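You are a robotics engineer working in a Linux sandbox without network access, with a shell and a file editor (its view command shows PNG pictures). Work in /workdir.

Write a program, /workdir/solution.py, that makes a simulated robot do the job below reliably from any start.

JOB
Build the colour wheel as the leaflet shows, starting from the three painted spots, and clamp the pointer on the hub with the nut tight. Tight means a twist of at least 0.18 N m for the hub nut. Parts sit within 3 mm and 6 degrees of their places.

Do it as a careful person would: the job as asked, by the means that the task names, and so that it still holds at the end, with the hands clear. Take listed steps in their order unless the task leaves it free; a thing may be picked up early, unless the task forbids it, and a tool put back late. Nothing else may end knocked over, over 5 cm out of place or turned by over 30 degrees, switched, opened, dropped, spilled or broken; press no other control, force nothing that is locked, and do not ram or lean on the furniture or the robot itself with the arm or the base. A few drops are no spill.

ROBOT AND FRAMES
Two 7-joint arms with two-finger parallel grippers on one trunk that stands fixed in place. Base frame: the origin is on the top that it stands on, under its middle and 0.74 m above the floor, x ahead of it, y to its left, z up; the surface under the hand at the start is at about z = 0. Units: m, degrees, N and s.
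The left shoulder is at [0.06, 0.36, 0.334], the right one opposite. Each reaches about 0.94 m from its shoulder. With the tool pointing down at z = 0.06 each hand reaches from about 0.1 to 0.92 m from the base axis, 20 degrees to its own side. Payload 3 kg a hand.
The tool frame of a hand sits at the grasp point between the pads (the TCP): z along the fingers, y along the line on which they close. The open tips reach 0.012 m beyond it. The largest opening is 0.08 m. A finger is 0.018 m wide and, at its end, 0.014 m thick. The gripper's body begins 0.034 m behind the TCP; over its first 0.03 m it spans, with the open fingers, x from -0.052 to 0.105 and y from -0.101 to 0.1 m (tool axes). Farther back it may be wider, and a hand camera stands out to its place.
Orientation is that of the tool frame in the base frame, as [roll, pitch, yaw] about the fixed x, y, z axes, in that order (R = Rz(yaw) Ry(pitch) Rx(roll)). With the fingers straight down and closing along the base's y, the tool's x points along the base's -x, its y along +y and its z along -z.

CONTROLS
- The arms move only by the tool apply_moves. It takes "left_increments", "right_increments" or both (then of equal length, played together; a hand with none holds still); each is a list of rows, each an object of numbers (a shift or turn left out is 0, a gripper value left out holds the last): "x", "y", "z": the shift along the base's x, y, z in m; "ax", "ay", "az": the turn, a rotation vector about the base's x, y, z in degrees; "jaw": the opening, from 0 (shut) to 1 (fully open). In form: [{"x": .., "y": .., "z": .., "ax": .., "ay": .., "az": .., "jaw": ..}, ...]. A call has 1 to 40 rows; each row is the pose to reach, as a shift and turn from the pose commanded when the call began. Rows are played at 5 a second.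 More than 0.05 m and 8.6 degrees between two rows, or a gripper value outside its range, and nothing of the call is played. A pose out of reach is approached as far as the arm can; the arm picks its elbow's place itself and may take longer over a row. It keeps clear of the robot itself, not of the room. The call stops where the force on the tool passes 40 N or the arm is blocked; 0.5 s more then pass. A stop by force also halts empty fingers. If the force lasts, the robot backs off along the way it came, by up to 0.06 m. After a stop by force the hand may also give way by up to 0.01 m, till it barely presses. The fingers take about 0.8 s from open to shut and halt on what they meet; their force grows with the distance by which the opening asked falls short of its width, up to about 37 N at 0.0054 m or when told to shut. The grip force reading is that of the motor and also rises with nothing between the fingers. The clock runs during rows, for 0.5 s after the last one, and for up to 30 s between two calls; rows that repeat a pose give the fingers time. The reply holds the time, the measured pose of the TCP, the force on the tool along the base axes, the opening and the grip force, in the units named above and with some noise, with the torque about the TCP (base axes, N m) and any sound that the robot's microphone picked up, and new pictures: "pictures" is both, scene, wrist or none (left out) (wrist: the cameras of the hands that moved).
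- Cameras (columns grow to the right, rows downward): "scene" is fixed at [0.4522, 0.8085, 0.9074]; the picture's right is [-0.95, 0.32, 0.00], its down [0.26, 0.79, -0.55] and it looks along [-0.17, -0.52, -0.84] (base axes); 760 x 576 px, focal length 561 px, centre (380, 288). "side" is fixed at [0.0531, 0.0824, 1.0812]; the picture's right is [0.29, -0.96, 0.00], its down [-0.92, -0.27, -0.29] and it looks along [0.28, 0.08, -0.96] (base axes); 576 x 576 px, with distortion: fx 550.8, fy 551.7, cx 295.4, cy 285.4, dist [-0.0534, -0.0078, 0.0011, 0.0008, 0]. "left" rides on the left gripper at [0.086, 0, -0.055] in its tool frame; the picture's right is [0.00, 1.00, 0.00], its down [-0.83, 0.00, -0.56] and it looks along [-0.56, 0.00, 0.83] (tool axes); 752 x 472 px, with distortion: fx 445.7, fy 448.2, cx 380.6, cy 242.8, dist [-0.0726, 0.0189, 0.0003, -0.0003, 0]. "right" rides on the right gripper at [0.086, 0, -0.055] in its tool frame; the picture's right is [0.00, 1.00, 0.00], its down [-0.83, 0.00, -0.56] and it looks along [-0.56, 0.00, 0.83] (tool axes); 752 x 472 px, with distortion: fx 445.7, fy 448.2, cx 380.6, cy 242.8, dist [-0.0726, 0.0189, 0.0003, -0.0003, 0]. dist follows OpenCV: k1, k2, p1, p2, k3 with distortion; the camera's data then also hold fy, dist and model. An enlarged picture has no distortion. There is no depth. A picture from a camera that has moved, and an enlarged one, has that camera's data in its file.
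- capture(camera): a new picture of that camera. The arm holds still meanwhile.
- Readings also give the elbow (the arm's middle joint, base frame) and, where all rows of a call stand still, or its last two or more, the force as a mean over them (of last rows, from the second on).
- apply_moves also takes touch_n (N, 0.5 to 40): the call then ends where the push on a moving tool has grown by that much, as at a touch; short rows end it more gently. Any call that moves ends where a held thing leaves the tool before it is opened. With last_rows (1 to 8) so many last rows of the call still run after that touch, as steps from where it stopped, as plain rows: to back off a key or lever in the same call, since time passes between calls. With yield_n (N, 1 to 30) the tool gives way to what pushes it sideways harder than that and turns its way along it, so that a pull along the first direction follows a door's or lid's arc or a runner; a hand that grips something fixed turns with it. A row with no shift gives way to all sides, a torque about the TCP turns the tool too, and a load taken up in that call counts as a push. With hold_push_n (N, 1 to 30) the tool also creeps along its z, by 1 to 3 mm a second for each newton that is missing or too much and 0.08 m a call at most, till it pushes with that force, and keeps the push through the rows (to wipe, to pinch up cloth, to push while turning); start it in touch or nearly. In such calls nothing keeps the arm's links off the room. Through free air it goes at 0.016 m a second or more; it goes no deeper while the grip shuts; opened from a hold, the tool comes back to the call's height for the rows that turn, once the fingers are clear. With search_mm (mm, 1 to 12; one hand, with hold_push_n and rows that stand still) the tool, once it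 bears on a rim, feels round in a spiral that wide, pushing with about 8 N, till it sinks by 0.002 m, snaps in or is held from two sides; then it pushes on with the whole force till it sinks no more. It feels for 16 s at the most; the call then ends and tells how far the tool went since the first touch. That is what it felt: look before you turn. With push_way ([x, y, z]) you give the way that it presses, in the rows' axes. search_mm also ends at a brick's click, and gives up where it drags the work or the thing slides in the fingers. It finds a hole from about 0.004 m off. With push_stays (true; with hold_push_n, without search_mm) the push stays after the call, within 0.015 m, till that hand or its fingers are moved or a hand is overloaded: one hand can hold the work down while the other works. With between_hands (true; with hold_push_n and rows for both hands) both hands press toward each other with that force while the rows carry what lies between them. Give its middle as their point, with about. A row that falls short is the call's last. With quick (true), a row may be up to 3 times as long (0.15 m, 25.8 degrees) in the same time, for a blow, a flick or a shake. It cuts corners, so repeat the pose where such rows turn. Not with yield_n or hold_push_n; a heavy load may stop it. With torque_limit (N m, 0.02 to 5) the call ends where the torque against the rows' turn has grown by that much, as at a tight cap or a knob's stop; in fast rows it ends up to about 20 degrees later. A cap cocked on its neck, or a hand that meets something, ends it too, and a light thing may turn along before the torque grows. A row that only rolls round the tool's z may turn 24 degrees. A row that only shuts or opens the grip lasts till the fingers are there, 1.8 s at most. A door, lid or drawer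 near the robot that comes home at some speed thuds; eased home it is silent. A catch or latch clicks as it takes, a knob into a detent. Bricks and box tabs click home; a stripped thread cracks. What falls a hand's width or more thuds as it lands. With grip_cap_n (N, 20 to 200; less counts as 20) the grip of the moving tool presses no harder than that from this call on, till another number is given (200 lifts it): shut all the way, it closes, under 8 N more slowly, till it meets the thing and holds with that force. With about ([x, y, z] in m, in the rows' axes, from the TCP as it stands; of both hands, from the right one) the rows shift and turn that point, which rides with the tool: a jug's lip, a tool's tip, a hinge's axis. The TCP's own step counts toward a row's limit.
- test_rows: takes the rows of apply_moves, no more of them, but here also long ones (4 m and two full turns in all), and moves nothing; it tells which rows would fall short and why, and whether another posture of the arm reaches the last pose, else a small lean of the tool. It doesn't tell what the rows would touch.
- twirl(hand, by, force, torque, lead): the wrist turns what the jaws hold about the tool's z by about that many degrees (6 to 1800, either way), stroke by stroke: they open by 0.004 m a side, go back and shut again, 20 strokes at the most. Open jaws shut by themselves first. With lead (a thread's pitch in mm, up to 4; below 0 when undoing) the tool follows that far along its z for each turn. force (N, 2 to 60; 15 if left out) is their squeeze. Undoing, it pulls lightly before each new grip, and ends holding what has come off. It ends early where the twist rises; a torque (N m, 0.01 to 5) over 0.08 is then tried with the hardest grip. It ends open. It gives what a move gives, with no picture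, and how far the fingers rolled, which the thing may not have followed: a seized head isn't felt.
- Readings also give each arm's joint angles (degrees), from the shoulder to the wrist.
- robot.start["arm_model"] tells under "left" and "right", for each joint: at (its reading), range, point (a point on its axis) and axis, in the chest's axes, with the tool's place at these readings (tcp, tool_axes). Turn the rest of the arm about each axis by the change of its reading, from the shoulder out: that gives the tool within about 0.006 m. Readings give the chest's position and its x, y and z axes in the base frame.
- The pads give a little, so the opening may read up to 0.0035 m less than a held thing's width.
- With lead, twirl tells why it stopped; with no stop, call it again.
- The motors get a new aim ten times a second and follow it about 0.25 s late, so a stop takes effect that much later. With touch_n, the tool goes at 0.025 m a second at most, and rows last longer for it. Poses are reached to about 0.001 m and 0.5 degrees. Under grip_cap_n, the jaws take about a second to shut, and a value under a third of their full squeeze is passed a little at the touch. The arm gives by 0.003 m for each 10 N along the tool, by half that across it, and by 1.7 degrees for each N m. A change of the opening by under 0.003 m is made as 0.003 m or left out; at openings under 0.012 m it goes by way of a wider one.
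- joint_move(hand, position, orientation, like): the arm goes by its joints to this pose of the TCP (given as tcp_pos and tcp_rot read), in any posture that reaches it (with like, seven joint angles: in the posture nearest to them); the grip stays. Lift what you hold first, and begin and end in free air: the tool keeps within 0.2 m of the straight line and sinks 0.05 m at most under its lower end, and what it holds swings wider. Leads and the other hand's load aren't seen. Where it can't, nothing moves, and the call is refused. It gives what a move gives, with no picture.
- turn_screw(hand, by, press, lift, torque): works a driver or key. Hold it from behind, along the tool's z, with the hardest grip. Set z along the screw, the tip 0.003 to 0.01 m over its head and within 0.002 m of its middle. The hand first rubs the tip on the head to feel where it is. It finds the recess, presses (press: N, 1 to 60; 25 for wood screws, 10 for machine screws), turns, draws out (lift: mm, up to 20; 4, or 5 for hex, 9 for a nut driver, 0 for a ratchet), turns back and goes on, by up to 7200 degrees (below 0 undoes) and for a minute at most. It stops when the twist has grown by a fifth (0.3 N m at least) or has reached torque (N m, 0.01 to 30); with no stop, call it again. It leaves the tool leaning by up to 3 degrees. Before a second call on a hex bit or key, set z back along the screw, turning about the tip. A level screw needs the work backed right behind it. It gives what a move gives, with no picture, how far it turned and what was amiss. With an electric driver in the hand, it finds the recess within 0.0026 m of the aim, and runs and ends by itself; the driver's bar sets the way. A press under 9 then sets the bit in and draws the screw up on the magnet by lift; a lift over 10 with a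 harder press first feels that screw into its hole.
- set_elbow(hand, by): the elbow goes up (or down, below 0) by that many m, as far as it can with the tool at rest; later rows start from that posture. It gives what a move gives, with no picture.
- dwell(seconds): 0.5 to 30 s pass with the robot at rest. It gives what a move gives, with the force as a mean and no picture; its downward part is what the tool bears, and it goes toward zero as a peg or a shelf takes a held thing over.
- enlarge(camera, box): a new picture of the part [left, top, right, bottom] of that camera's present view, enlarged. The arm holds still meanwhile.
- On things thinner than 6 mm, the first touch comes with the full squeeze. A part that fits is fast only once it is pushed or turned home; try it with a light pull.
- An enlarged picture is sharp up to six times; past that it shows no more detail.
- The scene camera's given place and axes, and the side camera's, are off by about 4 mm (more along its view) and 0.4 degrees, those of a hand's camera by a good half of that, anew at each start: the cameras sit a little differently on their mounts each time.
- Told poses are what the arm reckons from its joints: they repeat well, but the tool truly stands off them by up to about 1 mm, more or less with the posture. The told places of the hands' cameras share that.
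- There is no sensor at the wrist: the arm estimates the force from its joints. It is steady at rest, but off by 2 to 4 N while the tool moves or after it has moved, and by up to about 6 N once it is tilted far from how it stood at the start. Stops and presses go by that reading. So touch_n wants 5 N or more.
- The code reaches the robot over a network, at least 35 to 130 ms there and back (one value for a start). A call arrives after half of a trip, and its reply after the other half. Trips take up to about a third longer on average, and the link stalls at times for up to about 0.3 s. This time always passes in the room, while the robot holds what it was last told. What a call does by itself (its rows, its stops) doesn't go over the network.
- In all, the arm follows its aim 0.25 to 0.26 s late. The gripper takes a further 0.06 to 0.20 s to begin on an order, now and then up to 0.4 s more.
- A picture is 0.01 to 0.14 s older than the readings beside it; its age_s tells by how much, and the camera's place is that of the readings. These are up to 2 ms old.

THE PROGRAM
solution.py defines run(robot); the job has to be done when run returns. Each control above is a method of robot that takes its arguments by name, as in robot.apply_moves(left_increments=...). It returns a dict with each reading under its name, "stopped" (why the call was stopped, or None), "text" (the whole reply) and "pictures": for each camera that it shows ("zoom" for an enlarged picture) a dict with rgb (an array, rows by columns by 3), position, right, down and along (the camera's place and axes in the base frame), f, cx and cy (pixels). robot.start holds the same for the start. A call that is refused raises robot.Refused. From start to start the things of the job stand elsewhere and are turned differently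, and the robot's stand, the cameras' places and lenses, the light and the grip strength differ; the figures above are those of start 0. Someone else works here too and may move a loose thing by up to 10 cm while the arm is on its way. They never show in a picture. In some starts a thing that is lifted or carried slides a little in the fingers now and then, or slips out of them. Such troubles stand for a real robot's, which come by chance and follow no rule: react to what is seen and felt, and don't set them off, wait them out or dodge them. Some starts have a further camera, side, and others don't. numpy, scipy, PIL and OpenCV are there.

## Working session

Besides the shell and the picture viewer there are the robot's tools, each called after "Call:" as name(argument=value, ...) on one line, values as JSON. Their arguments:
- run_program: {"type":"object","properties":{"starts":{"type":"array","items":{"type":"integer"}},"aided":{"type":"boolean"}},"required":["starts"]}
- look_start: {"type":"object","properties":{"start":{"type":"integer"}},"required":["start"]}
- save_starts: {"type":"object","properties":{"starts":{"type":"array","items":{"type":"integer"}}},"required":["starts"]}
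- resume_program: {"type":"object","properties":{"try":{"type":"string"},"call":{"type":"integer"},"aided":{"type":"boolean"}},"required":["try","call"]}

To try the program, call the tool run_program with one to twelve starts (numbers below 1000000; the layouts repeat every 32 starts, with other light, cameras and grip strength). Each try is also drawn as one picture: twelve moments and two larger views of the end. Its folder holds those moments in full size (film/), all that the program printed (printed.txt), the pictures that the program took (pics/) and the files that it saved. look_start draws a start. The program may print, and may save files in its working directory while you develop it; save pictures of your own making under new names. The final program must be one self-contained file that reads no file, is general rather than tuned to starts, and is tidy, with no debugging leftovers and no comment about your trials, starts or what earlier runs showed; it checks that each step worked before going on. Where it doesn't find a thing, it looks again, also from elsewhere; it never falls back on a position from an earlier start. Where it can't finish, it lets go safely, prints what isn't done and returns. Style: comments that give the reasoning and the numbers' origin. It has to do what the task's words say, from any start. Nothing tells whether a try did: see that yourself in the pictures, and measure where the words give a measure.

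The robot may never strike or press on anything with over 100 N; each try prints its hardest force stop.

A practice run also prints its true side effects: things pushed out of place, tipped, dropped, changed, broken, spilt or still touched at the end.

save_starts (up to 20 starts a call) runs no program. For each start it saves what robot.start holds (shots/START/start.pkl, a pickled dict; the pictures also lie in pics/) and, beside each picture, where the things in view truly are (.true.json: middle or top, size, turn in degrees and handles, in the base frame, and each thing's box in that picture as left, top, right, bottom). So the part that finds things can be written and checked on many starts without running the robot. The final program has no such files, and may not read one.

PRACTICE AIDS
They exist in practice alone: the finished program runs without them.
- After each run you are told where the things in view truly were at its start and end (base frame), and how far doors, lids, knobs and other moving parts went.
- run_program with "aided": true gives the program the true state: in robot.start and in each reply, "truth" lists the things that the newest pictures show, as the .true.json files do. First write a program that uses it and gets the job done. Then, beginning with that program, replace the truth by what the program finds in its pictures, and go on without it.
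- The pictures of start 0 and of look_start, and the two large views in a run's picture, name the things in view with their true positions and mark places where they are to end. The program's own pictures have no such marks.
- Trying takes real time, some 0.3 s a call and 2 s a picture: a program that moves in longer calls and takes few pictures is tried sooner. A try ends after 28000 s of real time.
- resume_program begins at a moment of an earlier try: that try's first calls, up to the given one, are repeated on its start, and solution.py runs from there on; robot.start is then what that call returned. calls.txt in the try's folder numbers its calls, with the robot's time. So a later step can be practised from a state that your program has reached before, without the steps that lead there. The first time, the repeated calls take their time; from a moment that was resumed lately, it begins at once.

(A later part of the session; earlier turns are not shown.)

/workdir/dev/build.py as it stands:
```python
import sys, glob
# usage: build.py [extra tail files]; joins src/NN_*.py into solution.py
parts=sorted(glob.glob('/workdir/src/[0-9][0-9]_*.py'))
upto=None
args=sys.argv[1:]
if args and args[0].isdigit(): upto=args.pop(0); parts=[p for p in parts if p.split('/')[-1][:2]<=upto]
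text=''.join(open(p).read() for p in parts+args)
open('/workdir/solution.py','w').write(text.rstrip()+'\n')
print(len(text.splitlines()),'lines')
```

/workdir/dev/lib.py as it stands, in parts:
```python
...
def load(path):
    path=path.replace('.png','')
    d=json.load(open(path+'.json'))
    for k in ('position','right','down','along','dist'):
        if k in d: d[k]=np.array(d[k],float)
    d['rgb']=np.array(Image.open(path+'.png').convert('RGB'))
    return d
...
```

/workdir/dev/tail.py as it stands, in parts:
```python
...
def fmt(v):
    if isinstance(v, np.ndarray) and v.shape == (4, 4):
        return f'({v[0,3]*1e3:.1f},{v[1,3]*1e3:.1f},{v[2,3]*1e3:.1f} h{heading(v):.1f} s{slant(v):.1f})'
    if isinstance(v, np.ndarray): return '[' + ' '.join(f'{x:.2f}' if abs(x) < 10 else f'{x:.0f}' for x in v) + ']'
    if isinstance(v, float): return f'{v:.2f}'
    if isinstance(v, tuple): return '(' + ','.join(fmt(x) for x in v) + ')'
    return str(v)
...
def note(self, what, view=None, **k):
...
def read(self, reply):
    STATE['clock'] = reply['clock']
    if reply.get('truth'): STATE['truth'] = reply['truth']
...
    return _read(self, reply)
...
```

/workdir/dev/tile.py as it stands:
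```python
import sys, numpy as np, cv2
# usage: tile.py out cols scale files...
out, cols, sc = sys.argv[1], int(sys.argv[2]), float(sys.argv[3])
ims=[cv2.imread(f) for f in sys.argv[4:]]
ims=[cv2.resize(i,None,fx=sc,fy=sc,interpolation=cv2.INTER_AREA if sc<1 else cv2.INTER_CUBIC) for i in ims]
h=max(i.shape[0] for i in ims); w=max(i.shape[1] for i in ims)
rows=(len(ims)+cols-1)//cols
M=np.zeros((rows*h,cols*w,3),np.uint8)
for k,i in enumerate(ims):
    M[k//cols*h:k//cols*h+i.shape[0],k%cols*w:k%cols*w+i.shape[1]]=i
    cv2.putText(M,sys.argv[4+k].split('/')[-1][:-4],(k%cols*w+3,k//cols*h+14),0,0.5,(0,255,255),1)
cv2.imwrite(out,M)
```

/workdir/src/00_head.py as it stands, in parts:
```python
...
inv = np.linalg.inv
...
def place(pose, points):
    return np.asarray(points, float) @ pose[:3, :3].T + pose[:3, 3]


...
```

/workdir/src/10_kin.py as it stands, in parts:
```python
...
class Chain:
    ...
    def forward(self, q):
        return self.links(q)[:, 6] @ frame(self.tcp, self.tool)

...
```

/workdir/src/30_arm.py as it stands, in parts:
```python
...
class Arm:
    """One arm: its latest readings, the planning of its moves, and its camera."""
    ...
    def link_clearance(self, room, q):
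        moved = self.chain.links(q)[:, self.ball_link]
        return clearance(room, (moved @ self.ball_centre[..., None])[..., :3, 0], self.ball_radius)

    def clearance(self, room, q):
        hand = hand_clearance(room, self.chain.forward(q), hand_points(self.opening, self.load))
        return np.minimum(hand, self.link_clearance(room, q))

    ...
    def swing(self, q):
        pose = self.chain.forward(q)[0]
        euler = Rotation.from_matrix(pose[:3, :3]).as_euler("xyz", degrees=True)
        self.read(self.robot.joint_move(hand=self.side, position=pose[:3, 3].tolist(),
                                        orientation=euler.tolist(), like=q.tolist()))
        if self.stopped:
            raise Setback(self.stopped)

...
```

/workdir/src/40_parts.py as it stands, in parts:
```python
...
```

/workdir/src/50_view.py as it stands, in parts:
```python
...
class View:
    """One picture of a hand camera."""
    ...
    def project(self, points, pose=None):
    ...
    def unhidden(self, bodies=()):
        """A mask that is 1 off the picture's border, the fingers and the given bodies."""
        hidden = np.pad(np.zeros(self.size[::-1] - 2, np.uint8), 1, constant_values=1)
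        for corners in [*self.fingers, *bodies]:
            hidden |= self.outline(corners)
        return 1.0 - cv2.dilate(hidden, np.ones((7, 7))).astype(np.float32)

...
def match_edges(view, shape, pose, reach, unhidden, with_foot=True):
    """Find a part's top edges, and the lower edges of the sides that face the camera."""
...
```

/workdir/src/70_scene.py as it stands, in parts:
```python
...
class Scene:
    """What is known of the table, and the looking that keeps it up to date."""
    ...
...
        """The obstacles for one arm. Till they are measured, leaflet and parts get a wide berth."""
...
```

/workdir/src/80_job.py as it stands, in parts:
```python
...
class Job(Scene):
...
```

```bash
        before = arm.pose
        if abs(arm.opening - width) < 0.005:
            arm.play(arm.rows(frame(before[:3, 3]) @ spin(angle) @ frame(rot=before[:3, :3])))
        self.disc = self.disc @ spin(wrap(heading(arm.pose) - heading(before)))
        self.note("turned", None, d=(arm.opening - width) * 1e3, by=wrap(heading(arm.pose) - heading(before)))
        arm.set_jaw(width + JAW_PLAY)
        arm.rise()
        self.follow_disc(arm.look(), 0.002)

    def best_turn(self, names, headings):
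        """The turn to one of these headings that brings most of these parts' places into reach.

        A place counts fully only if it stays in reach 10 degrees to either side.
        """
        headings = np.r_[headings[0] - 10, headings, headings[-1] + 10]
        angles = wrap(headings + self.home - heading(self.disc))
        reach = np.array([[self.seatable(name, self.disc @ spin(a)) for name in names] for a in angles])
        score = reach[1:-1].sum(1) + (reach[:-2] & reach[1:-1] & reach[2:]).sum(1) - np.abs(headings[1:-1]) / 200
        self.note("turns", None, score=score, angles=angles)
        return angles[1 + score.argmax()]

    # ---- the course of the work

    def advance(self, names):
        """Do the next thing that brings one of these parts nearer to its place."""
        arm = self.busy
        if arm and arm.load is not None:
            fit = self.handled in names and self.grip.firm
            seats = fit and self.seats(self.handled, arm, self.grip, self.disc, self.room(arm))
            return self.seat(arm, seats) if seats else self.set_down(arm)
        for name in PARTS.keys() - self.loose.keys() - self.seated.keys():
            return self.hunt(name)
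        # The tints will cover the rib that the disc is turned by, so it goes back before them.
        late = SHAPES[names[0]] is not HUE
        headings = np.arange(-20, 21, 10) if late else np.arange(-120, 121, 10)
        if late and abs(wrap(heading(self.disc) - self.home)) > 25:
            return self.turn_disc(self.best_turn(names, headings))
        ready = [name for name in names if self.seatable(name, self.disc)]
        if not ready:
            return self.turn_disc(self.best_turn(names, headings))
        for name in ready:
            if plan := self.plan(name, self.loose[name]):
                return self.pick(name, *plan[1:])
        # None can go straight to its place: put one where it lies better, or clear its neighbour.
        for name in ready:
            for _, arm, grip in self.picks(name, self.loose[name], False):
                return self.pick(name, arm, grip)
        for name, other in itertools.product(ready, self.loose):
            if (distance(self.loose[name], self.loose[other]) < 0.12
                    and next(self.picks(name, self.loose[name], False, other), None)):
                for _, arm, grip in self.picks(other, self.loose[other], False):
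                    return self.pick(other, arm, grip)
        self.handled = ready[0]
        raise Setback(f"no hand gets at the {ready[0]}")

    def inspect(self, names):
        """Check seated parts from above. One that fails from three sides counts as loose again."""
        arm, doubtful = self.busy or self.arms[0], list(names)
        for yaws in ((90, 60, 120), (0, 180, 330, 210), (270, 240, 300)):
            point = np.mean([(self.disc @ self.seated[name])[:3, 3] for name in doubtful], 0)
            if view := self.look_at(arm, point, 0.3 if len(doubtful) > 1 else 0.2, yaws):
                self.follow_disc(view, 0.002)
                doubtful = [name for name in doubtful if not self.sits(view, name)]
            if not doubtful:
                return
        if "nut" in self.seated:
            raise Stuck("not in place under the tight nut: " + ", ".join(doubtful))
        for name in doubtful:
            self.loose[name] = self.disc @ self.seated.pop(name)
        self.handled = doubtful[0]
        raise Setback(f"the {self.handled} is not in its place")

    def take_stock(self):
        """After a setback: get clear, then find the disc and the part in question again."""
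        arm = self.busy or self.arms[0]
        last = self.loose.get(self.handled, arm.pose)[:3, 3]
        if arm.pose[2, 3] < CARRY + 0.03:
            arm.rise()
        self.find_disc(arm)
        if arm.load is None and self.handled and self.handled not in self.seated:
            self.hunt(self.handled, last)

    def persist(self, action, done):
        """Repeat an action till it is done, taking stock after each setback."""
        idle, most, trouble = 0, len(self.seated), None
        while not done():
            idle, most = (idle + 1, most) if len(self.seated) <= most else (0, len(self.seated))
            if idle > PATIENCE:
                raise Stuck(trouble or "no way forward is found")
            try:
                if self.unsure:
                    self.take_stock()
                    self.unsure = False
                action()
            except Setback as setback:
                self.unsure, trouble = True, setback
                self.note("SETBACK", None, why=str(setback))

    def build(self):
        for arm in self.arms:
            # The hands may start close to the leaflet, which leans away: back and up is free.
            x, y, z = arm.pose[:3, 3]
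            arm.play(arm.rows(frame((min(x, 0.44), y, max(z, 0.36)), arm.pose[:3, :3])))
            arm.rest = arm.q
        self.park(self.arms[1])
        self.attempt(self.survey)
        self.home = heading(self.disc)
        self.go_on()

    def go_on(self):
        for count in range(1, len(STEPS) + 1):
            while self.attempt(self.work_on, STEPS[:count]):
                pass
        self.park(self.busy)

    def work_on(self, steps):
        """One action on the first unfinished step; once none is left, a check of all. False if done."""
        self.note("state", None)
        for step in steps:
            if names := [name for name in step if name not in self.seated]:
                self.advance(names)
                return True
        self.inspect(self.seated)
        return False
E
python3 - <<'E'
def sub(p, a, b):
    s = open(p).read(); assert s.count(a) == 1, (p, a, s.count(a)); open(p, 'w').write(s.replace(a, b))
p='src/80_job.py'; s=open(p).read()
s=s[:s.index('    def persist(')]+'''    def attempt(self, action, *arguments):
        """Do an action; after a setback take stock and do it anew, as long as the work gets on."""
        for tries in itertools.count():
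            self.idle = self.idle + 1 if len(self.seated) <= self.most else 0
            self.most = max(self.most, len(self.seated))
            try:
                if self.idle > PATIENCE:
                    raise Stuck(self.trouble)
                if tries:
                    self.take_stock()
                return action(*arguments)
            except Setback as setback:
                self.trouble = str(setback)
                self.note("SETBACK", None, why=str(setback))

'''+s[s.index('    def build('):]
open(p,'w').write(s)
sub(p,'''so that others get their turn
''','''so that others get their turn
        self.most = 0          # the most parts that were in place so far
        self.idle = 0          # actions since then
        self.trouble = "no way forward is found"
''')
p='src/70_scene.py'
sub(p,'def room(self, arm, without=None, disc=None):','def room(self, arm, without=(), disc=None):')
sub(p,'for name, pose in parts.items() if name != without]','for name, pose in parts.items() if name not in without]')
sub('src/40_parts.py','''"nut": (NUT, 40, 0.7)}
''','''"nut": (NUT, 42, 0.67)}
SHAPES = {name: shape for name, (shape, _, _) in PARTS.items()}
''')
sub(p,'for name in PARTS - self.seated.keys())]','for name in PARTS.keys() - self.seated)]')
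E
cat > dev/tail.py <<'E'


# ---- development only
import pickle, time, traceback, os, copy
np.set_printoptions(precision=2, suppress=True, linewidth=200)
LOG, NOTES, STATE, STATES = [], open('notes.txt', 'w'), {}, {}
def fmt(v):
    if isinstance(v, np.ndarray) and v.shape == (4, 4):
        return f'({v[0,3]*1e3:.1f},{v[1,3]*1e3:.1f},{v[2,3]*1e3:.1f} h{heading(v):.1f} s{slant(v):.1f})'
    if isinstance(v, np.ndarray): return '[' + ' '.join(f'{x:.2f}' if abs(x) < 10 else f'{x:.0f}' for x in v) + ']'
    if isinstance(v, float): return f'{v:.2f}'
    if isinstance(v, tuple): return '(' + ','.join(fmt(x) for x in v) + ')'
    return str(v)
def snapshot(job):
    d = {k: copy.deepcopy(getattr(job, k)) for k in ('disc', 'leaflet', 'places', 'loose', 'seated', 'home', 'handled', 'most', 'idle')}
    d['grip'] = job.grip and dict(vars(job.grip)); d['busy'] = job.busy and job.busy.side
    d['arms'] = [{k: getattr(a, k) for k in ('mount', 'white', 'load', 'rest', 'q', 'pose', 'opening')} for a in job.arms]
    return d
def restore(job, d):
    for k, v in d.items():
        if k == 'arms':
            for a, s in zip(job.arms, v):
                for kk in ('mount', 'white', 'load', 'rest'): setattr(a, kk, s[kk])
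        elif k == 'grip': job.grip = v and Grip(**v)
        elif k == 'busy': job.busy = next((a for a in job.arms if a.side == v), None)
        else: setattr(job, k, v)
def note(self, what, view=None, **k):
    extra = ''
    if what == 'state': STATES[STATE.get('n', 0)] = snapshot(self)
    if k.get('pose') is not None and 'name' in k and STATE.get('truth'):
        n = k['name'].replace('-', ' '); sh = PARTS[k['name']][0]
        for t in STATE['truth']:
            if t['name'] in (n + ' hue tile', n + ' tint tile', n, 'wheel ' + n):
                extra = f" TRUE err {fmt((place(k['pose'], -sh.thickness / 2 * Z) - t['centre']) * 1e3)} yaw {wrap(heading(k['pose']) - t['yaw'] - 90, min(sh.period,360)):.1f} tilt {t['tilt']}"
    NOTES.write(f"{STATE.get('n',0)} {STATE.get('clock',0):.0f}s c{time.process_time():.0f} {what} " + ' '.join(f'{a}={fmt(b)}' for a, b in k.items()) + extra + '\n'); NOTES.flush()
    if view is not None and hasattr(view, 'entry'): view.entry.setdefault('notes', []).append((what, k))
Scene.note = Arm.note = note
_read, _init = Arm.read, View.__init__
def read(self, reply):
    STATE['clock'] = reply['clock']
    if reply.get('truth'): STATE['truth'] = reply['truth']
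    if reply['stopped']: note(None, 'stopped', why=reply['stopped'])
    for line in reply['text'].split('\n'):
        if 'sound' in line or 'heard' in line: note(None, 'SOUND', line=line)
    return _read(self, reply)
def init(self, arm, picture):
    _init(self, arm, picture); job = STATE.get('job')
    pic = {k: v for k, v in picture.items() if k != 'rgb'} | {'png': cv2.imencode('.png', picture['rgb'], [cv2.IMWRITE_PNG_COMPRESSION, 1])[1]}
    self.entry = dict(tag=str(STATE.get('n')), side=arm.side, pose=arm.pose, opening=arm.opening, q=arm.q, truth=STATE.get('truth'), pic=pic, state=snapshot(job))
    LOG.append(self.entry)
Arm.read, View.__init__ = read, init
class Counted:
    def __init__(s, r): s._r = r
    def __getattr__(s, k):
        f = getattr(s._r, k)
        if k in ('start', 'Refused'): return f
        def g(**a):
            out = f(**a)
            STATE['n'] = STATE.get('n', 0) + 1
            return out
        return g
def run(robot):
    t = time.time(); job = STATE['job'] = Job(Counted(robot))
    try:
        if robot.start['clock'] > 0:
            folder, call = open('/workdir/dev/resume.txt').read().split()
            restore(job, pickle.load(open(f'/workdir/runs/{folder}/states.pkl', 'rb'))[int(call)]); STATE['n'] = int(call)
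            resume(job)
        else:
            work(job)
    except Exception:
        traceback.print_exc(limit=-2)
    finally:
        pickle.dump(LOG, open('log.pkl', 'wb')); pickle.dump(STATES, open('states.pkl', 'wb'))
        print('real', round(time.time() - t), 'cpu', round(time.process_time()), 'pictures', len(LOG), 'seated', len(job.seated))
def work(job): job.build()
def resume(job): job.go_on()
E
python3 dev/build.py dev/tail.py && python3 -m pyflakes solution.py 2>/dev/null | head; python3 -c "import solution"; rm -f notes.txt; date
```

```text
1588 lines
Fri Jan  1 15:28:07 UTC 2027
```

Call:
run_program(starts=[10], aided=true)

```text
start 10: the program ran to its end; ended at 163 s after 83 calls; force stops 0; side effects: wheel blue is still touched; picture: runs/019_start10/film.png
truly, at the start (base frame, m): colour wheel disc middle [0.355, 0.2, 0.028], turned -90.0 degrees; primrose tint tile middle [0.332, -0.236, 0.011], turned -103.0 degrees; peach tint tile middle [0.517, -0.141, 0.011], turned -78.0 degrees; rose tint tile middle [0.395, 0.497, 0.011], turned -90.0 degrees; lilac tint tile middle [0.224, -0.106, 0.011], turned 32.0 degrees; sky tint tile middle [0.475, -0.015, 0.011], turned 144.0 degrees; mint tint tile middle [0.315, 0.405, 0.011], turned -90.0 degrees; yellow hue tile middle [0.235, 0.405, 0.011], turned -90.0 degrees; yellow orange hue tile middle [0.315, 0.497, 0.011], turned -90.0 degrees; orange hue tile middle [0.365, -0.093, 0.011], turned 176.0 degrees; red orange hue tile middle [0.315, 0.589, 0.011], turned -90.0 degrees; red hue tile middle [0.328, -0.016, 0.011], turned -8.0 degrees; red violet hue tile middle [0.395, 0.405, 0.011], turned -90.0 degrees; violet hue tile middle [0.452, -0.221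, 0.011], turned -157.0 degrees; blue violet hue tile middle [0.235, 0.497, 0.011], turned -90.0 degrees; blue hue tile middle [0.185, -0.249, 0.01], turned -165.0 degrees
truly, at the end (base frame, m): colour wheel disc middle [0.355, 0.2, 0.028], turned -90.0 degrees; primrose tint tile middle [0.332, -0.236, 0.011], turned -103.0 degrees; peach tint tile middle [0.517, -0.141, 0.011], turned -78.0 degrees; rose tint tile middle [0.395, 0.497, 0.011], turned -90.0 degrees; lilac tint tile middle [0.224, -0.106, 0.011], turned 32.0 degrees; sky tint tile middle [0.475, -0.015, 0.011], turned 144.0 degrees; mint tint tile middle [0.315, 0.405, 0.011], turned -90.0 degrees; yellow hue tile middle [0.235, 0.405, 0.011], turned -90.0 degrees; yellow orange hue tile middle [0.315, 0.497, 0.011], turned -90.0 degrees; orange hue tile middle [0.365, -0.093, 0.011], turned 176.0 degrees; red orange hue tile middle [0.315, 0.589, 0.011], turned -90.0 degrees; red hue tile middle [0.301, 0.108, 0.02], turned 150.0 degrees; red violet hue tile middle [0.395, 0.405, 0.011], turned -90.0 degrees; violet hue tile middle [0.452, -0.221, 0.011], turned -157.0 degrees; blue violet hue tile middle [0.235, 0.497, 0.011], turned -90.0 degrees; blue hue tile middle [0.185, -0.248, 0.112], turned -166.0 degrees
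Traceback (most recent call last):
  File "solution.py", line 1499, in go_on
    while self.attempt(self.work_on, STEPS[:count]):
          ~~~~~~~~~~~~^^^^^^^^^^^^^^^^^^^^^^^^^^^^^
  File "solution.py", line 1478, in attempt
    raise Stuck(self.trouble)
<run_path>.Stuck: the disc is not to be seen
real 336 cpu 228 pictures 23 seated 1
```

```bash
cd /workdir && grep -v " part " runs/019_start10/notes.txt | cut -c1-240 | sed -n 14,70p
```

```text
32 62s c4 mount n=5 mount=[0.49 1.98 -1.63 -0.03 0.09 -0.03] disc=[355 201 18 0.06 -0.02 -0.07]
36 67s c42 state 
36 67s c42 plan name=red arm=right cost=0.00 firm=True
39 101s c43 pick name=red pose=(328.5,-15.1,17.4 h82.1 s0.0) TRUE err [0.49 0.93 -0.07] yaw 0.1 tilt 0
41 105s c43 down off=[0.00 0.07 0.23 0.10 0.10 0.08] q=[48 23 3.00 147 -6.30 10 65]
42 106s c43 shut d=-0.70 force=[-1.60 -0.50 2.10]
43 107s c43 state 
45 112s c43 held name=red q=0.87 pose=(302.3,108.9,81.0 h-118.4 s1.9) first=(0,0,0) d=[-1.05 0.88 1.32 1.29 -1.50 1.70] TRUE err [0.37 0.67 1.53] yaw 1.6 tilt 0
45 112s c43 disc n=116 q=0.84 step=[-0.09 -0.12 0.65 0.03 -0.08 0.05]
46 113s c43 state 
49 120s c44 stopped why=stopped in row 6 (right hand): the force on the tool changed by as much as was asked; the commanded pose now lies on the row's line, as far along as the tool got
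49 120s c44 put name=red pose=(324.8,0.0,17.9 h0.0 s0.0) left=0.38 TRUE err [-1.16 0.00 0.35] yaw 2.0 tilt 0
51 122s c44 state 
51 122s c44 plan name=red arm=right cost=0.00 firm=True
54 128s c45 pick name=red pose=(326.7,0.7,17.6 h-1.4 s0.0) TRUE err [0.72 0.66 0.14] yaw -0.4 tilt 0
56 132s c45 down off=[-0.45 -0.27 0.04 -0.30 0.00 -0.02] q=[51 24 1.90 144 -2.50 12 -33]
57 133s c45 shut d=-0.70 force=[-1.40 -0.10 1.20]
58 134s c45 state 
60 139s c45 held name=red q=0.94 pose=(301.6,109.0,79.1 h-119.6 s0.6) first=(0,0,0) d=[-0.77 0.23 -0.87 0.43 -0.23 0.20] TRUE err [0.62 -0.00 -0.37] yaw 0.4 tilt 0
60 139s c45 disc n=114 q=0.89 step=[0.44 -0.41 0.69 0.04 -0.05 -0.10]
62 140s c45 held name=red q=1.00 pose=(301.8,107.9,41.9 h-120.1 s0.1) first=(0,0,0) d=[-0.15 -0.55 0.28 -0.23 0.04 0.02] TRUE err [0.77 0.91 0.42] yaw -0.1 tilt 0
62 140s c45 disc n=65 q=0.94 step=[0.12 -0.04 0.73 0.10 -0.15 0.11]
63 141s c46 align off=[-0.02 0.20 1.31 0.05 0.19 0.08]
64 142s c46 in left=-0.01 off=[-0.07 0.12 0.01 0.05 0.19 0.08] force=[-1.10 0.50 -0.60] q=[64 29 -1.00 130 2.20 20 91]
67 145s c46 disc n=175 q=0.92 step=[-0.33 -0.10 0.52 0.06 -0.23 -0.22]
67 145s c46 check name=red q=1.00 pose=(301.1,108.2,26.5 h-120.2 s0.2) lift=0.37 d=[-0.06 -0.14 0.09 -0.35 -0.22 0.02] TRUE err [0.05 0.16 -0.00] yaw -0.2 tilt 0
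67 145s c46 state 
67 145s c46 plan name=blue arm=right cost=30.00 firm=True
70 152s c47 pick name=blue pose=(185.5,-248.6,16.7 h-75.3 s6.9) TRUE err [0.50 1.17 0.25] yaw -0.3 tilt 6
72 156s c47 down off=[0.90 -0.35 -0.04 0.24 -0.23 -0.03] q=[3.00 21 7.50 164 -136 -4.90 -49]
73 157s c47 shut d=-0.80 force=[-1.70 0.70 1.60]
74 158s c47 state 
74 158s c48 state 
74 158s c50 refused a=[36 6.50 -18 165 -150 -19 -26] b=[94 16 -36 146 -0.16 23 104] why=it found no way there; nothing moved
74 158s c50 refused a=[36 6.50 -18 165 -150 -19 -26] b=[53 12 -1.80 149 -32 14 82] why=it found no way there; nothing moved
74 158s c50 refused a=[36 6.50 -18 165 -150 -19 -26] b=[111 21 -48 149 28 14 38] why=it found no way there; nothing moved
74 158s c50 refused a=[36 6.50 -18 165 -150 -19 -26] b=[7.81 5.31 37 162 -8.17 12 -48] why=it found no way there; nothing moved
74 158s c51 refused a=[36 6.50 -18 165 -150 -19 -26] b=[94 16 -36 146 -0.16 23 104] why=it found no way there; nothing moved
74 158s c51 refused a=[36 6.50 -18 165 -150 -19 -26] b=[53 12 -1.80 149 -32 14 82] why=it found no way there; nothing moved
74 158s c51 refused a=[36 6.50 -18 165 -150 -19 -26] b=[111 21 -48 149 28 14 38] why=it found no way there; nothing moved
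74 158s c51 refused a=[36 6.50 -18 165 -150 -19 -26] b=[7.81 5.31 37 162 -8.17 12 -48] why=it found no way there; nothing moved
74 158s c51 SETBACK why=there is no place to put the blue down
75 163s c64 SETBACK why=the disc is not to be seen
75 163s c77 SETBACK why=the disc is not to be seen
75 163s c90 SETBACK why=the disc is not to be seen
75 163s c103 SETBACK why=the disc is not to be seen
75 163s c116 SETBACK why=the disc is not to be seen
75 163s c128 SETBACK why=the disc is not to be seen
75 163s c141 SETBACK why=the disc is not to be seen
75 163s c153 SETBACK why=the disc is not to be seen
75 163s c166 SETBACK why=the disc is not to be seen
75 163s c178 SETBACK why=the disc is not to be seen
75 163s c191 SETBACK why=the disc is not to be seen
75 163s c203 SETBACK why=the disc is not to be seen
75 163s c215 SETBACK why=the disc is not to be seen
75 163s c228 SETBACK why=the disc is not to be seen
```

```bash
cd /workdir && cat > dev/off.py <<'E'
"""offline helpers: load the sources and logged views/states"""
import glob, pickle, types, sys, time, os
import numpy as np
from PIL import Image
np.set_printoptions(precision=2,suppress=True,linewidth=200)
for _p in sorted(glob.glob('/workdir/src/[0-9][0-9]_*.py')): exec(compile(open(_p).read(),_p,'exec'))
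_t=open('/workdir/dev/tail.py').read(); exec(_t[_t.index('def fmt('):_t.index('def note(')].replace('copy.deepcopy','__import__("copy").deepcopy'))
def _note(self,what,view=None,**k):
    if VERBOSE: print('   ',what,' '.join(f'{a}={fmt(b)}' for a,b in k.items()))
VERBOSE=False
Scene.note=Arm.note=_note
class FakeRobot:
    class Refused(Exception): pass
    def __init__(s,start): s.start=start
def start_of(run):
    p=f'/workdir/runs/{run}/start.pkl'
    return pickle.load(open(p if os.path.exists(p) else f"/workdir/shots/{run.split('start')[1]}/start.pkl",'rb'))
def job_at(run,state):
    job=Job(FakeRobot(start_of(run)))
    if not isinstance(state,dict): state=pickle.load(open(f'/workdir/runs/{run}/states.pkl','rb'))[state]
    restore(job,state)
    for a,s in zip(job.arms,state['arms']): a.q,a.pose,a.opening=s['q'],s['pose'],s['opening']
    return job
def log_of(run): return pickle.load(open(f'/workdir/runs/{run}/log.pkl','rb'))
def view_of(run,e):
    job=job_at(run,e['state']); arm=job.arms[e['side']=='right']; arm.pose,arm.opening=e['pose'],e['opening']
    v=View(arm,dict(e['pic'],rgb=cv2.imdecode(e['pic']['png'],1))); v.entry=e; v.tag=e['tag']
    return job,v
def save(p,im): Image.fromarray(np.clip(im,0,255).astype(np.uint8)).save(p)
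def montage(p,ims,cols,sc=1):
    ims=[cv2.resize(np.clip(i,0,255).astype(np.uint8),None,fx=sc,fy=sc,interpolation=cv2.INTER_AREA if sc<1 else cv2.INTER_CUBIC) for i in ims]
    h=max(i.shape[0] for i in ims); w=max(i.shape[1] for i in ims); M=np.zeros((-(-len(ims)//cols)*h,cols*w,3),np.uint8)
    for k,i in enumerate(ims): M[k//cols*h:k//cols*h+i.shape[0],k%cols*w:k%cols*w+i.shape[1]]=i if i.ndim==3 else i[...,None]
    save(p,M)
def draw(v,sets,box=None,sc=2):
    """sets: list of (pixels, colour)"""
    x0,y0,x1,y1=box or (0,0,*v.size); im=cv2.resize(v.rgb[y0:y1,x0:x1].astype(np.uint8),None,fx=sc,fy=sc,interpolation=cv2.INTER_CUBIC)
    for px,c in sets:
        for p in px: cv2.circle(im,tuple(np.round(((p-(x0,y0)+.5)*sc-.5)*16).astype(int).tolist()),20,c,-1,cv2.LINE_AA,4)
    return im
E
python3 - <<'E'
def sub(p, a, b):
    s = open(p).read(); assert s.count(a) == 1, (p, a, s.count(a)); open(p, 'w').write(s.replace(a, b))
sub('/workdir/dev/tail.py',"    try:\n        if robot.start['clock'] > 0:","    pickle.dump({k: v for k, v in robot.start.items() if k != 'pictures'}, open('start.pkl', 'wb'))\n    try:\n        if robot.start['clock'] > 0:")
E
cat > dev/t2.py <<'E'
exec(open('dev/off.py').read())
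run='019_start10'; ims=[]
for e in log_of(run):
    for what,k in e.get('notes',[]):
        if what=='held':
            job,v=view_of(run,e); g=v.tool@inv(job.grip.tool); sh=SHAPES[k['name']]
            m=match_edges(v,sh,k['pose'],0.00075,v.unhidden())
            ims.append(draw(v,[(v.project(place(g,np.r_[sh.edge,sh.foot])),(0,0,255)),(m.pixels,(0,255,0))],(200,190,560,472),2))
montage('dev/o.png',ims,2)
job=job_at(run,74); arm=job.busy; room=job.room(arm)
print(arm.q,fmt(arm.pose),'clear',arm.clearance(room,arm.q[None]),'links',arm.link_clearance(room,arm.q[None]))
for b in ([94,16,-36,146,-0.16,23,104],[53,12,-1.80,149,-32,14,82],[7.81,5.31,37,162,-8.17,12,-48]):
    q=np.linspace(arm.q,b,30); P=arm.chain.forward(q); u=np.linspace(0,1,30)[:,None]
    print(fmt(P[-1]),'tip',np.degrees(np.arccos((P[:,2,:3]@P[0,2,:3]).min())),'offline',np.linalg.norm(P[:,:3,3]-P[0,:3,3]-u*(P[-1,:3,3]-P[0,:3,3]),axis=1).max(),arm.clearance(room,q)*1e3)
E
python3 dev/t2.py
```

```text
[  36.2    6.5  -18.1  164.8 -150.4  -19.1  -25.5] (186.0,-249.2,85.1 h15.3 s10.6) clear [0.01] links [0.02]
(324.2,2.2,87.4 h135.0 s9.6) tip 7.381898279609818 offline 0.08676307014735818 [11.14 23.25 21.74 24.36 28.05 30.   30.   30.   30.   30.   30.   30.   30.   30.   30.   30.   30.   30.   30.   30.   30.   30.   30.   30.   30.   30.   30.   30.   30.   30.  ]
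(328.4,1.6,89.5 h180.0 s10.5) tip 7.785402568895859 offline 0.05613766367643231 [11.14 23.98 21.99 22.58 25.25 28.85 30.   30.   30.   30.   30.   30.   30.   30.   30.   30.   30.   30.   30.   30.   30.   30.   30.   30.   30.   30.   30.   30.   30.   30.  ]
(309.7,-85.0,86.2 h-79.4 s2.4) tip 10.538897883663756 offline 0.07198718263557166 [11.14 24.35 28.93 30.   30.   30.   30.   30.   30.   30.   30.   30.   30.   30.   30.   30.   30.   30.   30.   30.   30.   30.   30.   30.   30.   30.   30.   30.   30.   30.  ]
```

View /workdir/dev/o.png

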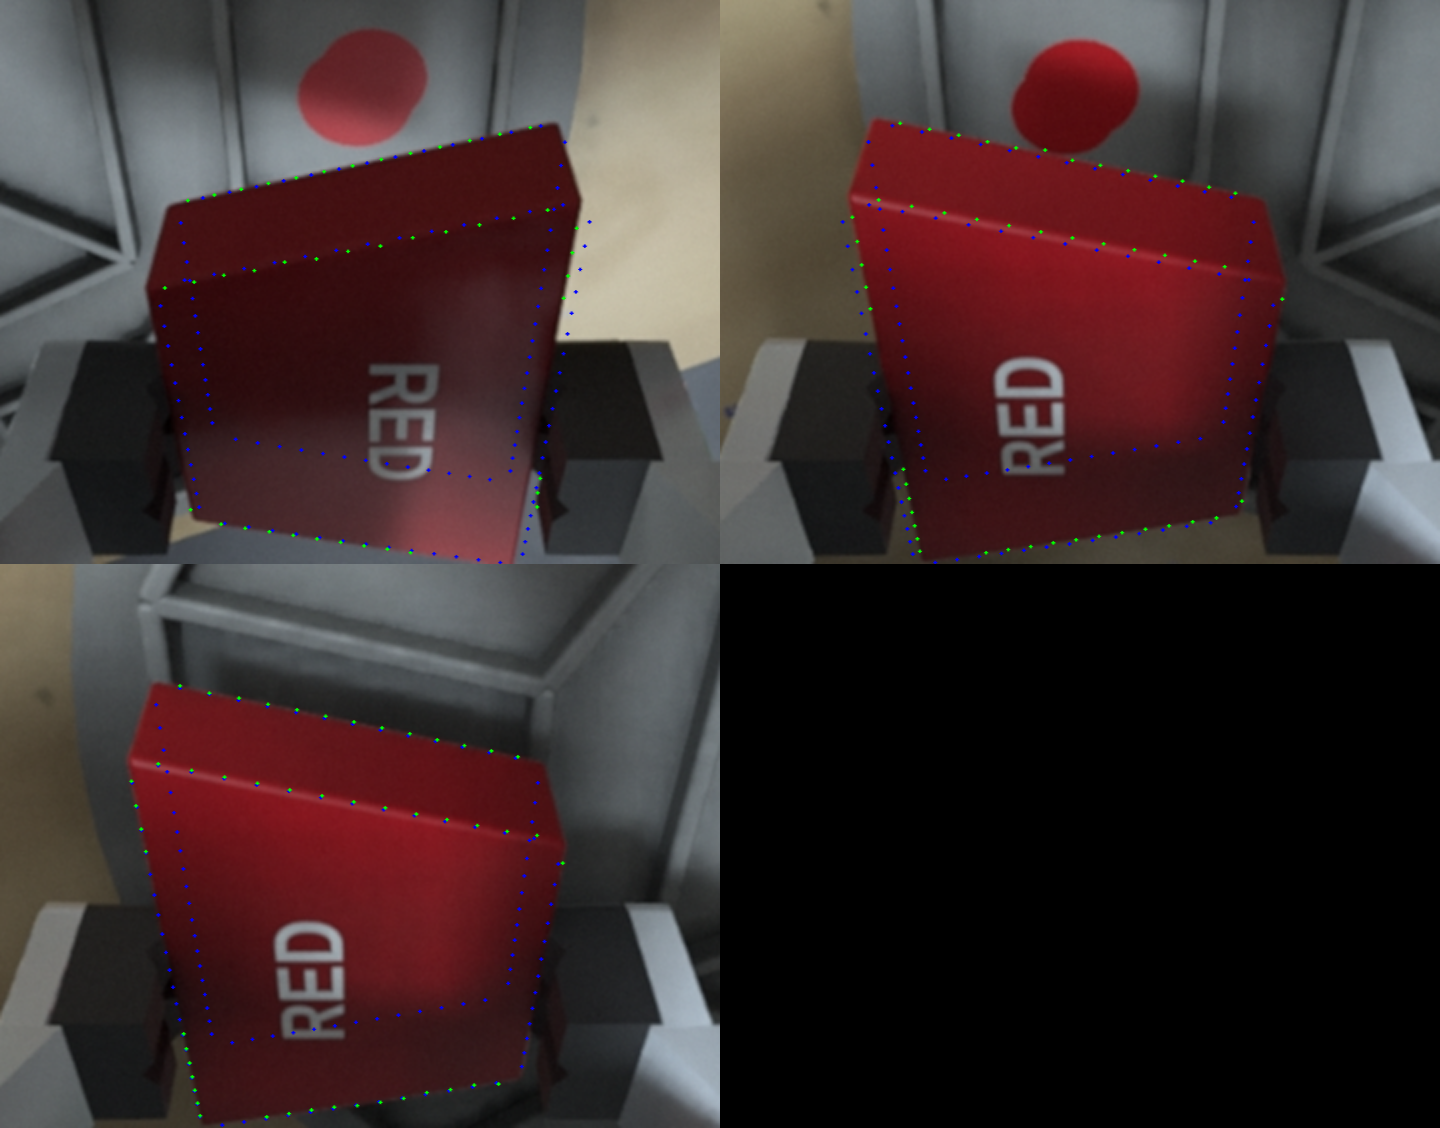

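```bash
cd /workdir && echo "019_start10 74" > dev/resume.txt && cat > dev/x1.py <<'E'

def resume(job):
    robot = job.robot; arm = job.busy
    def attempt(q, tag):
        try:
            arm.swing(q); print(tag, 'ok', np.abs(arm.q - q).max().round(1), arm.q); return True
        except robot.Refused as e:
            print(tag, 'refused'); return False
    a = arm.q.copy(); print(a); b = np.array([53,12,-1.80,149,-32,14,82.])
    for t in (0.7, 0.5, 0.3, 0.15, 0.07, 0.02):
        if attempt(a + t * (b - a), f't {t}'): break
    if attempt(b, 'b'):
        for t in (0, 0.02, 0.07, 0.15, 0.3, 0.5):
            if attempt(a + t * (b - a), f'back t {t}'): break
E
python3 dev/build.py dev/tail.py dev/x1.py; sed -n 70,78p runs/019_start10/calls.txt; python3 dev/tile.py dev/o.png 3 0.6 $(for s in 0 3 5 10 14 21; do ls shots/$s/pics/*scene.png; done)
```

```text
1603 lines
70 152.0 s apply_moves
71 154.5 s apply_moves
72 155.7 s apply_moves
73 157.1 s apply_moves
74 158.3 s apply_moves
75 163.4 s apply_moves
```

Call:
resume_program(try="019_start10", call=74)

```text
start 10: the program ran to its end; ended at 168 s after 9 calls; force stops 0; side effects: wheel blue is still touched; picture: runs/020_start10/film.png
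truly, at the start (base frame, m): colour wheel disc middle [0.355, 0.2, 0.028], turned -90.0 degrees; primrose tint tile middle [0.332, -0.236, 0.011], turned -103.0 degrees; peach tint tile middle [0.517, -0.141, 0.011], turned -78.0 degrees; rose tint tile middle [0.395, 0.497, 0.011], turned -90.0 degrees; lilac tint tile middle [0.224, -0.106, 0.011], turned 32.0 degrees; sky tint tile middle [0.475, -0.015, 0.011], turned 144.0 degrees; mint tint tile middle [0.315, 0.405, 0.011], turned -90.0 degrees; yellow hue tile middle [0.235, 0.405, 0.011], turned -90.0 degrees; yellow orange hue tile middle [0.315, 0.497, 0.011], turned -90.0 degrees; orange hue tile middle [0.365, -0.093, 0.011], turned 176.0 degrees; red orange hue tile middle [0.315, 0.589, 0.011], turned -90.0 degrees; red hue tile middle [0.328, -0.016, 0.011], turned -8.0 degrees; red violet hue tile middle [0.395, 0.405, 0.011], turned -90.0 degrees; violet hue tile middle [0.452, -0.221, 0.011], turned -157.0 degrees; blue violet hue tile middle [0.235, 0.497, 0.011], turned -90.0 degrees; blue hue tile middle [0.185, -0.249, 0.01], turned -165.0 degrees
truly, at the end (base frame, m): colour wheel disc middle [0.355, 0.2, 0.028], turned -90.0 degrees; primrose tint tile middle [0.332, -0.236, 0.011], turned -103.0 degrees; peach tint tile middle [0.517, -0.141, 0.011], turned -78.0 degrees; rose tint tile middle [0.395, 0.497, 0.011], turned -90.0 degrees; lilac tint tile middle [0.224, -0.106, 0.011], turned 32.0 degrees; sky tint tile middle [0.475, -0.015, 0.011], turned 144.0 degrees; mint tint tile middle [0.315, 0.405, 0.011], turned -90.0 degrees; yellow hue tile middle [0.235, 0.405, 0.011], turned -90.0 degrees; yellow orange hue tile middle [0.315, 0.497, 0.011], turned -90.0 degrees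; orange hue tile middle [0.365, -0.093, 0.011], turned 176.0 degrees; red orange hue tile middle [0.315, 0.589, 0.011], turned -90.0 degrees; red hue tile middle [0.301, 0.108, 0.02], turned 150.0 degrees; red violet hue tile middle [0.395, 0.405, 0.011], turned -90.0 degrees; violet hue tile middle [0.452, -0.221, 0.011], turned -157.0 degrees; blue violet hue tile middle [0.235, 0.497, 0.011], turned -90.0 degrees; blue hue tile middle [0.3, -0.085, 0.067], turned 97.0 degrees
[  36.2    6.5  -18.1  164.8 -150.4  -19.1  -25.5]
t 0.7 refused
t 0.5 ok 2.6 [ 42.    9.   -7.4 157.2 -89.7  -2.2  26.6]
b ok 0.6 [ 52.4  12.1  -1.2 148.9 -32.6  14.1  82.3]
back t 0 refused
back t 0.02 refused
back t 0.07 refused
back t 0.15 refused
back t 0.3 refused
back t 0.5 ok 2.4 [ 42.2   9.4  -7.6 156.6 -92.7  -2.4  29.9]
real 9 cpu 1 pictures 0 seated 1
```

View /workdir/dev/o.png

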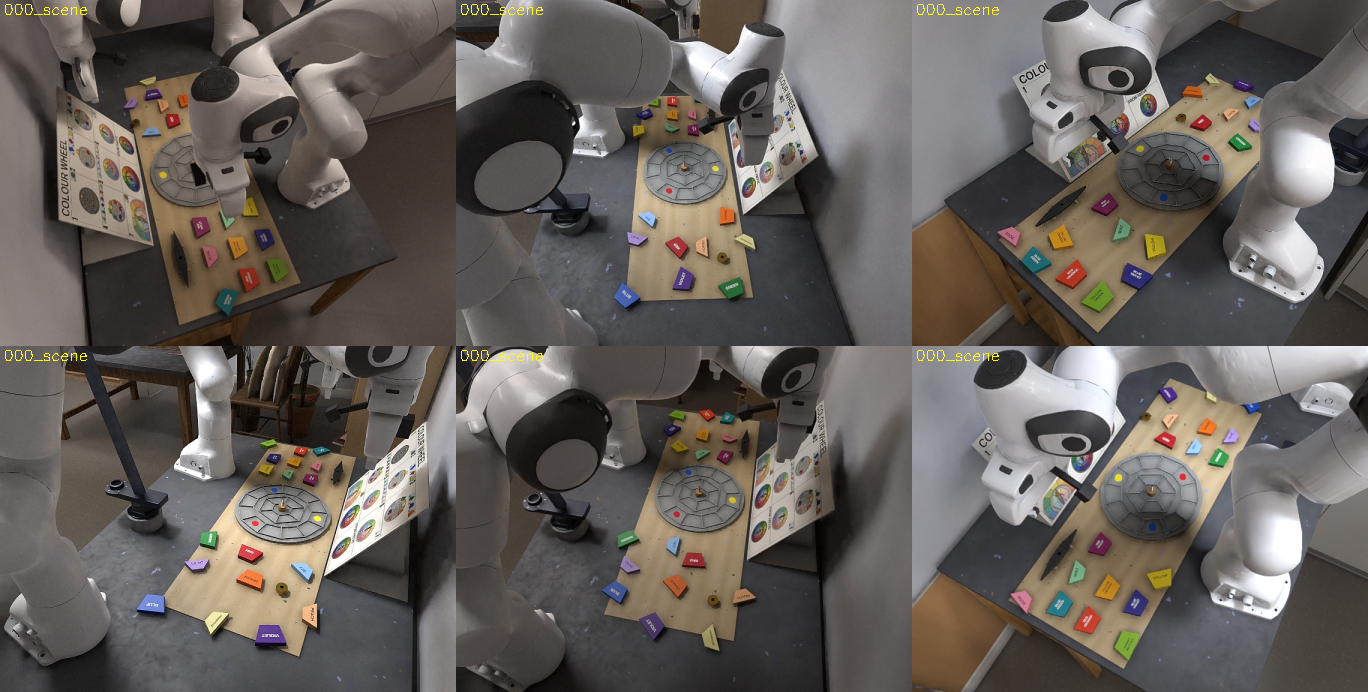

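```bash
cd /workdir && cat > dev/x1.py <<'E'

def resume(job):
    robot = job.robot; arm = job.busy
    def attempt(q, tag):
        q = np.array(q, float)
        try:
            t = STATE['clock']; arm.swing(q); print(tag, 'ok', np.abs(arm.q - q).max().round(1), arm.q, round(STATE['clock'] - t, 1)); return True
        except robot.Refused as e:
            print(tag, 'refused', q); return False
    a = arm.q.copy(); b = np.array([53,12,-1.80,149,-32,14,82.])
    attempt(a + 0.5 * (b - a), 'half'); attempt(b, 'b')
    attempt([20, -5, 0, 130, 0, 45, 0], 'up')
    attempt([20, -5, 0, 130, 0, 5, 0], 'tip 40')
    for j4 in (120, 140, 150, 160):
        j2 = {120: -5, 140: -5, 150: -10, 160: -20}[j4]
        attempt([20, j2, 0, j4, 0, 0, 0], f'{j4} start')
        if attempt([20, j2, 0, j4, -140, 0, 0], f'{j4} flip -'): attempt([20, j2, 0, j4, 0, 0, 0], f'{j4} back')
        if attempt([20, j2, 0, j4, 140, 0, 0], f'{j4} flip +'): attempt([20, j2, 0, j4, 0, 0, 0], f'{j4} back')
E
python3 dev/build.py dev/tail.py dev/x1.py
```

```text
1607 lines
```

Call:
resume_program(try="019_start10", call=74)

```text
start 10: the program ran to its end; ended at 198 s after 18 calls; force stops 0; side effects: wheel blue is still touched; picture: runs/021_start10/film.png
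truly, at the start (base frame, m): colour wheel disc middle [0.355, 0.2, 0.028], turned -90.0 degrees; primrose tint tile middle [0.332, -0.236, 0.011], turned -103.0 degrees; peach tint tile middle [0.517, -0.141, 0.011], turned -78.0 degrees; rose tint tile middle [0.395, 0.497, 0.011], turned -90.0 degrees; lilac tint tile middle [0.224, -0.106, 0.011], turned 32.0 degrees; sky tint tile middle [0.475, -0.015, 0.011], turned 144.0 degrees; mint tint tile middle [0.315, 0.405, 0.011], turned -90.0 degrees; yellow hue tile middle [0.235, 0.405, 0.011], turned -90.0 degrees; yellow orange hue tile middle [0.315, 0.497, 0.011], turned -90.0 degrees; orange hue tile middle [0.365, -0.093, 0.011], turned 176.0 degrees; red orange hue tile middle [0.315, 0.589, 0.011], turned -90.0 degrees; red hue tile middle [0.328, -0.016, 0.011], turned -8.0 degrees; red violet hue tile middle [0.395, 0.405, 0.011], turned -90.0 degrees; violet hue tile middle [0.452, -0.221, 0.011], turned -157.0 degrees; blue violet hue tile middle [0.235, 0.497, 0.011], turned -90.0 degrees; blue hue tile middle [0.185, -0.249, 0.01], turned -165.0 degrees
truly, at the end (base frame, m): colour wheel disc middle [0.355, 0.2, 0.028], turned -90.0 degrees; primrose tint tile middle [0.332, -0.236, 0.011], turned -103.0 degrees; peach tint tile middle [0.517, -0.141, 0.011], turned -78.0 degrees; rose tint tile middle [0.395, 0.497, 0.011], turned -90.0 degrees; lilac tint tile middle [0.224, -0.106, 0.011], turned 32.0 degrees; sky tint tile middle [0.475, -0.015, 0.011], turned 144.0 degrees; mint tint tile middle [0.315, 0.405, 0.011], turned -90.0 degrees; yellow hue tile middle [0.235, 0.405, 0.011], turned -90.0 degrees; yellow orange hue tile middle [0.315, 0.497, 0.011], turned -90.0 degrees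; orange hue tile middle [0.365, -0.093, 0.011], turned 176.0 degrees; red orange hue tile middle [0.315, 0.589, 0.011], turned -90.0 degrees; red hue tile middle [0.301, 0.108, 0.02], turned 150.0 degrees; red violet hue tile middle [0.395, 0.405, 0.011], turned -90.0 degrees; violet hue tile middle [0.452, -0.221, 0.011], turned -157.0 degrees; blue violet hue tile middle [0.235, 0.497, 0.011], turned -90.0 degrees; blue hue tile middle [0.519, -0.193, 0.305], turned 20.0 degrees
half ok 2.0 [ 42.6   9.3  -8.2 156.7 -92.1  -2.6  28.5] 3.4
b ok 0.6 [ 52.7  12.   -1.5 148.9 -32.6  14.2  82.1] 3.1
up ok 6.1 [ 26.1  -5.1  -6.  130.   -0.8  45.    1. ] 2.7
tip 40 ok 5.5 [ 25.5  -5.   -5.5 129.9  -1.2   4.9   0.7] 1.7
120 start ok 4.7 [ 24.6  -5.   -4.7 119.8  -1.9   0.3   1.2] 1.0
120 flip - ok 4.1 [  15.9   -4.9    4.   119.8 -140.    -0.4    0.1] 5.9
120 back ok 5.9 [ 25.7  -5.   -5.9 119.9  -2.6   0.2   2.1] 5.7
120 flip + ok 2.5 [ 22.4  -4.9  -2.5 119.6 142.2  -0.2  -2.5] 6.4
120 back ok 7.0 [ 13.2  -5.1   7.  119.9   3.    0.2  -2.3] 5.8
140 start ok 1.0 [ 20.9  -5.   -1.  140.1  -0.4   0.    0.4] 1.3
140 flip - refused [  20.   -5.    0.  140. -140.    0.    0.]
140 flip + refused [ 20.  -5.   0. 140. 140.   0.   0.]
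150 start ok 1.3 [ 20.  -10.   -0.1 150.   -1.3  -0.3   1. ] 1.1
150 flip - refused [  20.  -10.    0.  150. -140.    0.    0.]
150 flip + refused [ 20. -10.   0. 150. 140.   0.   0.]
160 start ok 1.1 [ 20.1 -19.9  -0.3 159.9  -1.1   0.2   0.8] 1.2
160 flip - refused [  20.  -20.    0.  160. -140.    0.    0.]
160 flip + refused [ 20. -20.   0. 160. 140.   0.   0.]
real 34 cpu 0 pictures 0 seated 1
```

```bash
cd /workdir && cat > dev/x1.py <<'E'

def resume(job):
    robot = job.robot; arm = job.busy
    def go(q, tag):
        q = np.array(q, float); out = []
        for _ in range(6):
            for t in (1, 0.7, 0.5, 0.3, 0.15):
                try:
                    arm.swing(arm.q + t * (q - arm.q)); out.append((t, round(arm.q[4]), round(arm.q[5]))); break
                except robot.Refused as e:
                    pass
            else:
                out.append('stuck'); break
            if t == 1: break
        print(tag, out, fmt(arm.pose))
    a = arm.q.copy(); b = np.array([53,12,-1.80,149,-32,14,82.])
    go([7.81,5.31,37,162,-8.17,12,-48], 'out'); go(a, 'in'); go([94,16,-36,146,-0.16,23,104], 'out')
    go([20, -5, 0, 130, 0, 45, 0], 'up')
    for j4, j2 in ((140, -5), (160, -20)):
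        go([20, j2, 0, j4, 0, 0, 0], f'{j4} start')
        go([20, j2, 0, j4, -140, 0, 0], f'{j4} flip -'); go([20, j2, 0, j4, 0, 0, 0], f'{j4} back')
E
python3 dev/build.py dev/tail.py dev/x1.py
```

```text
1610 lines
```

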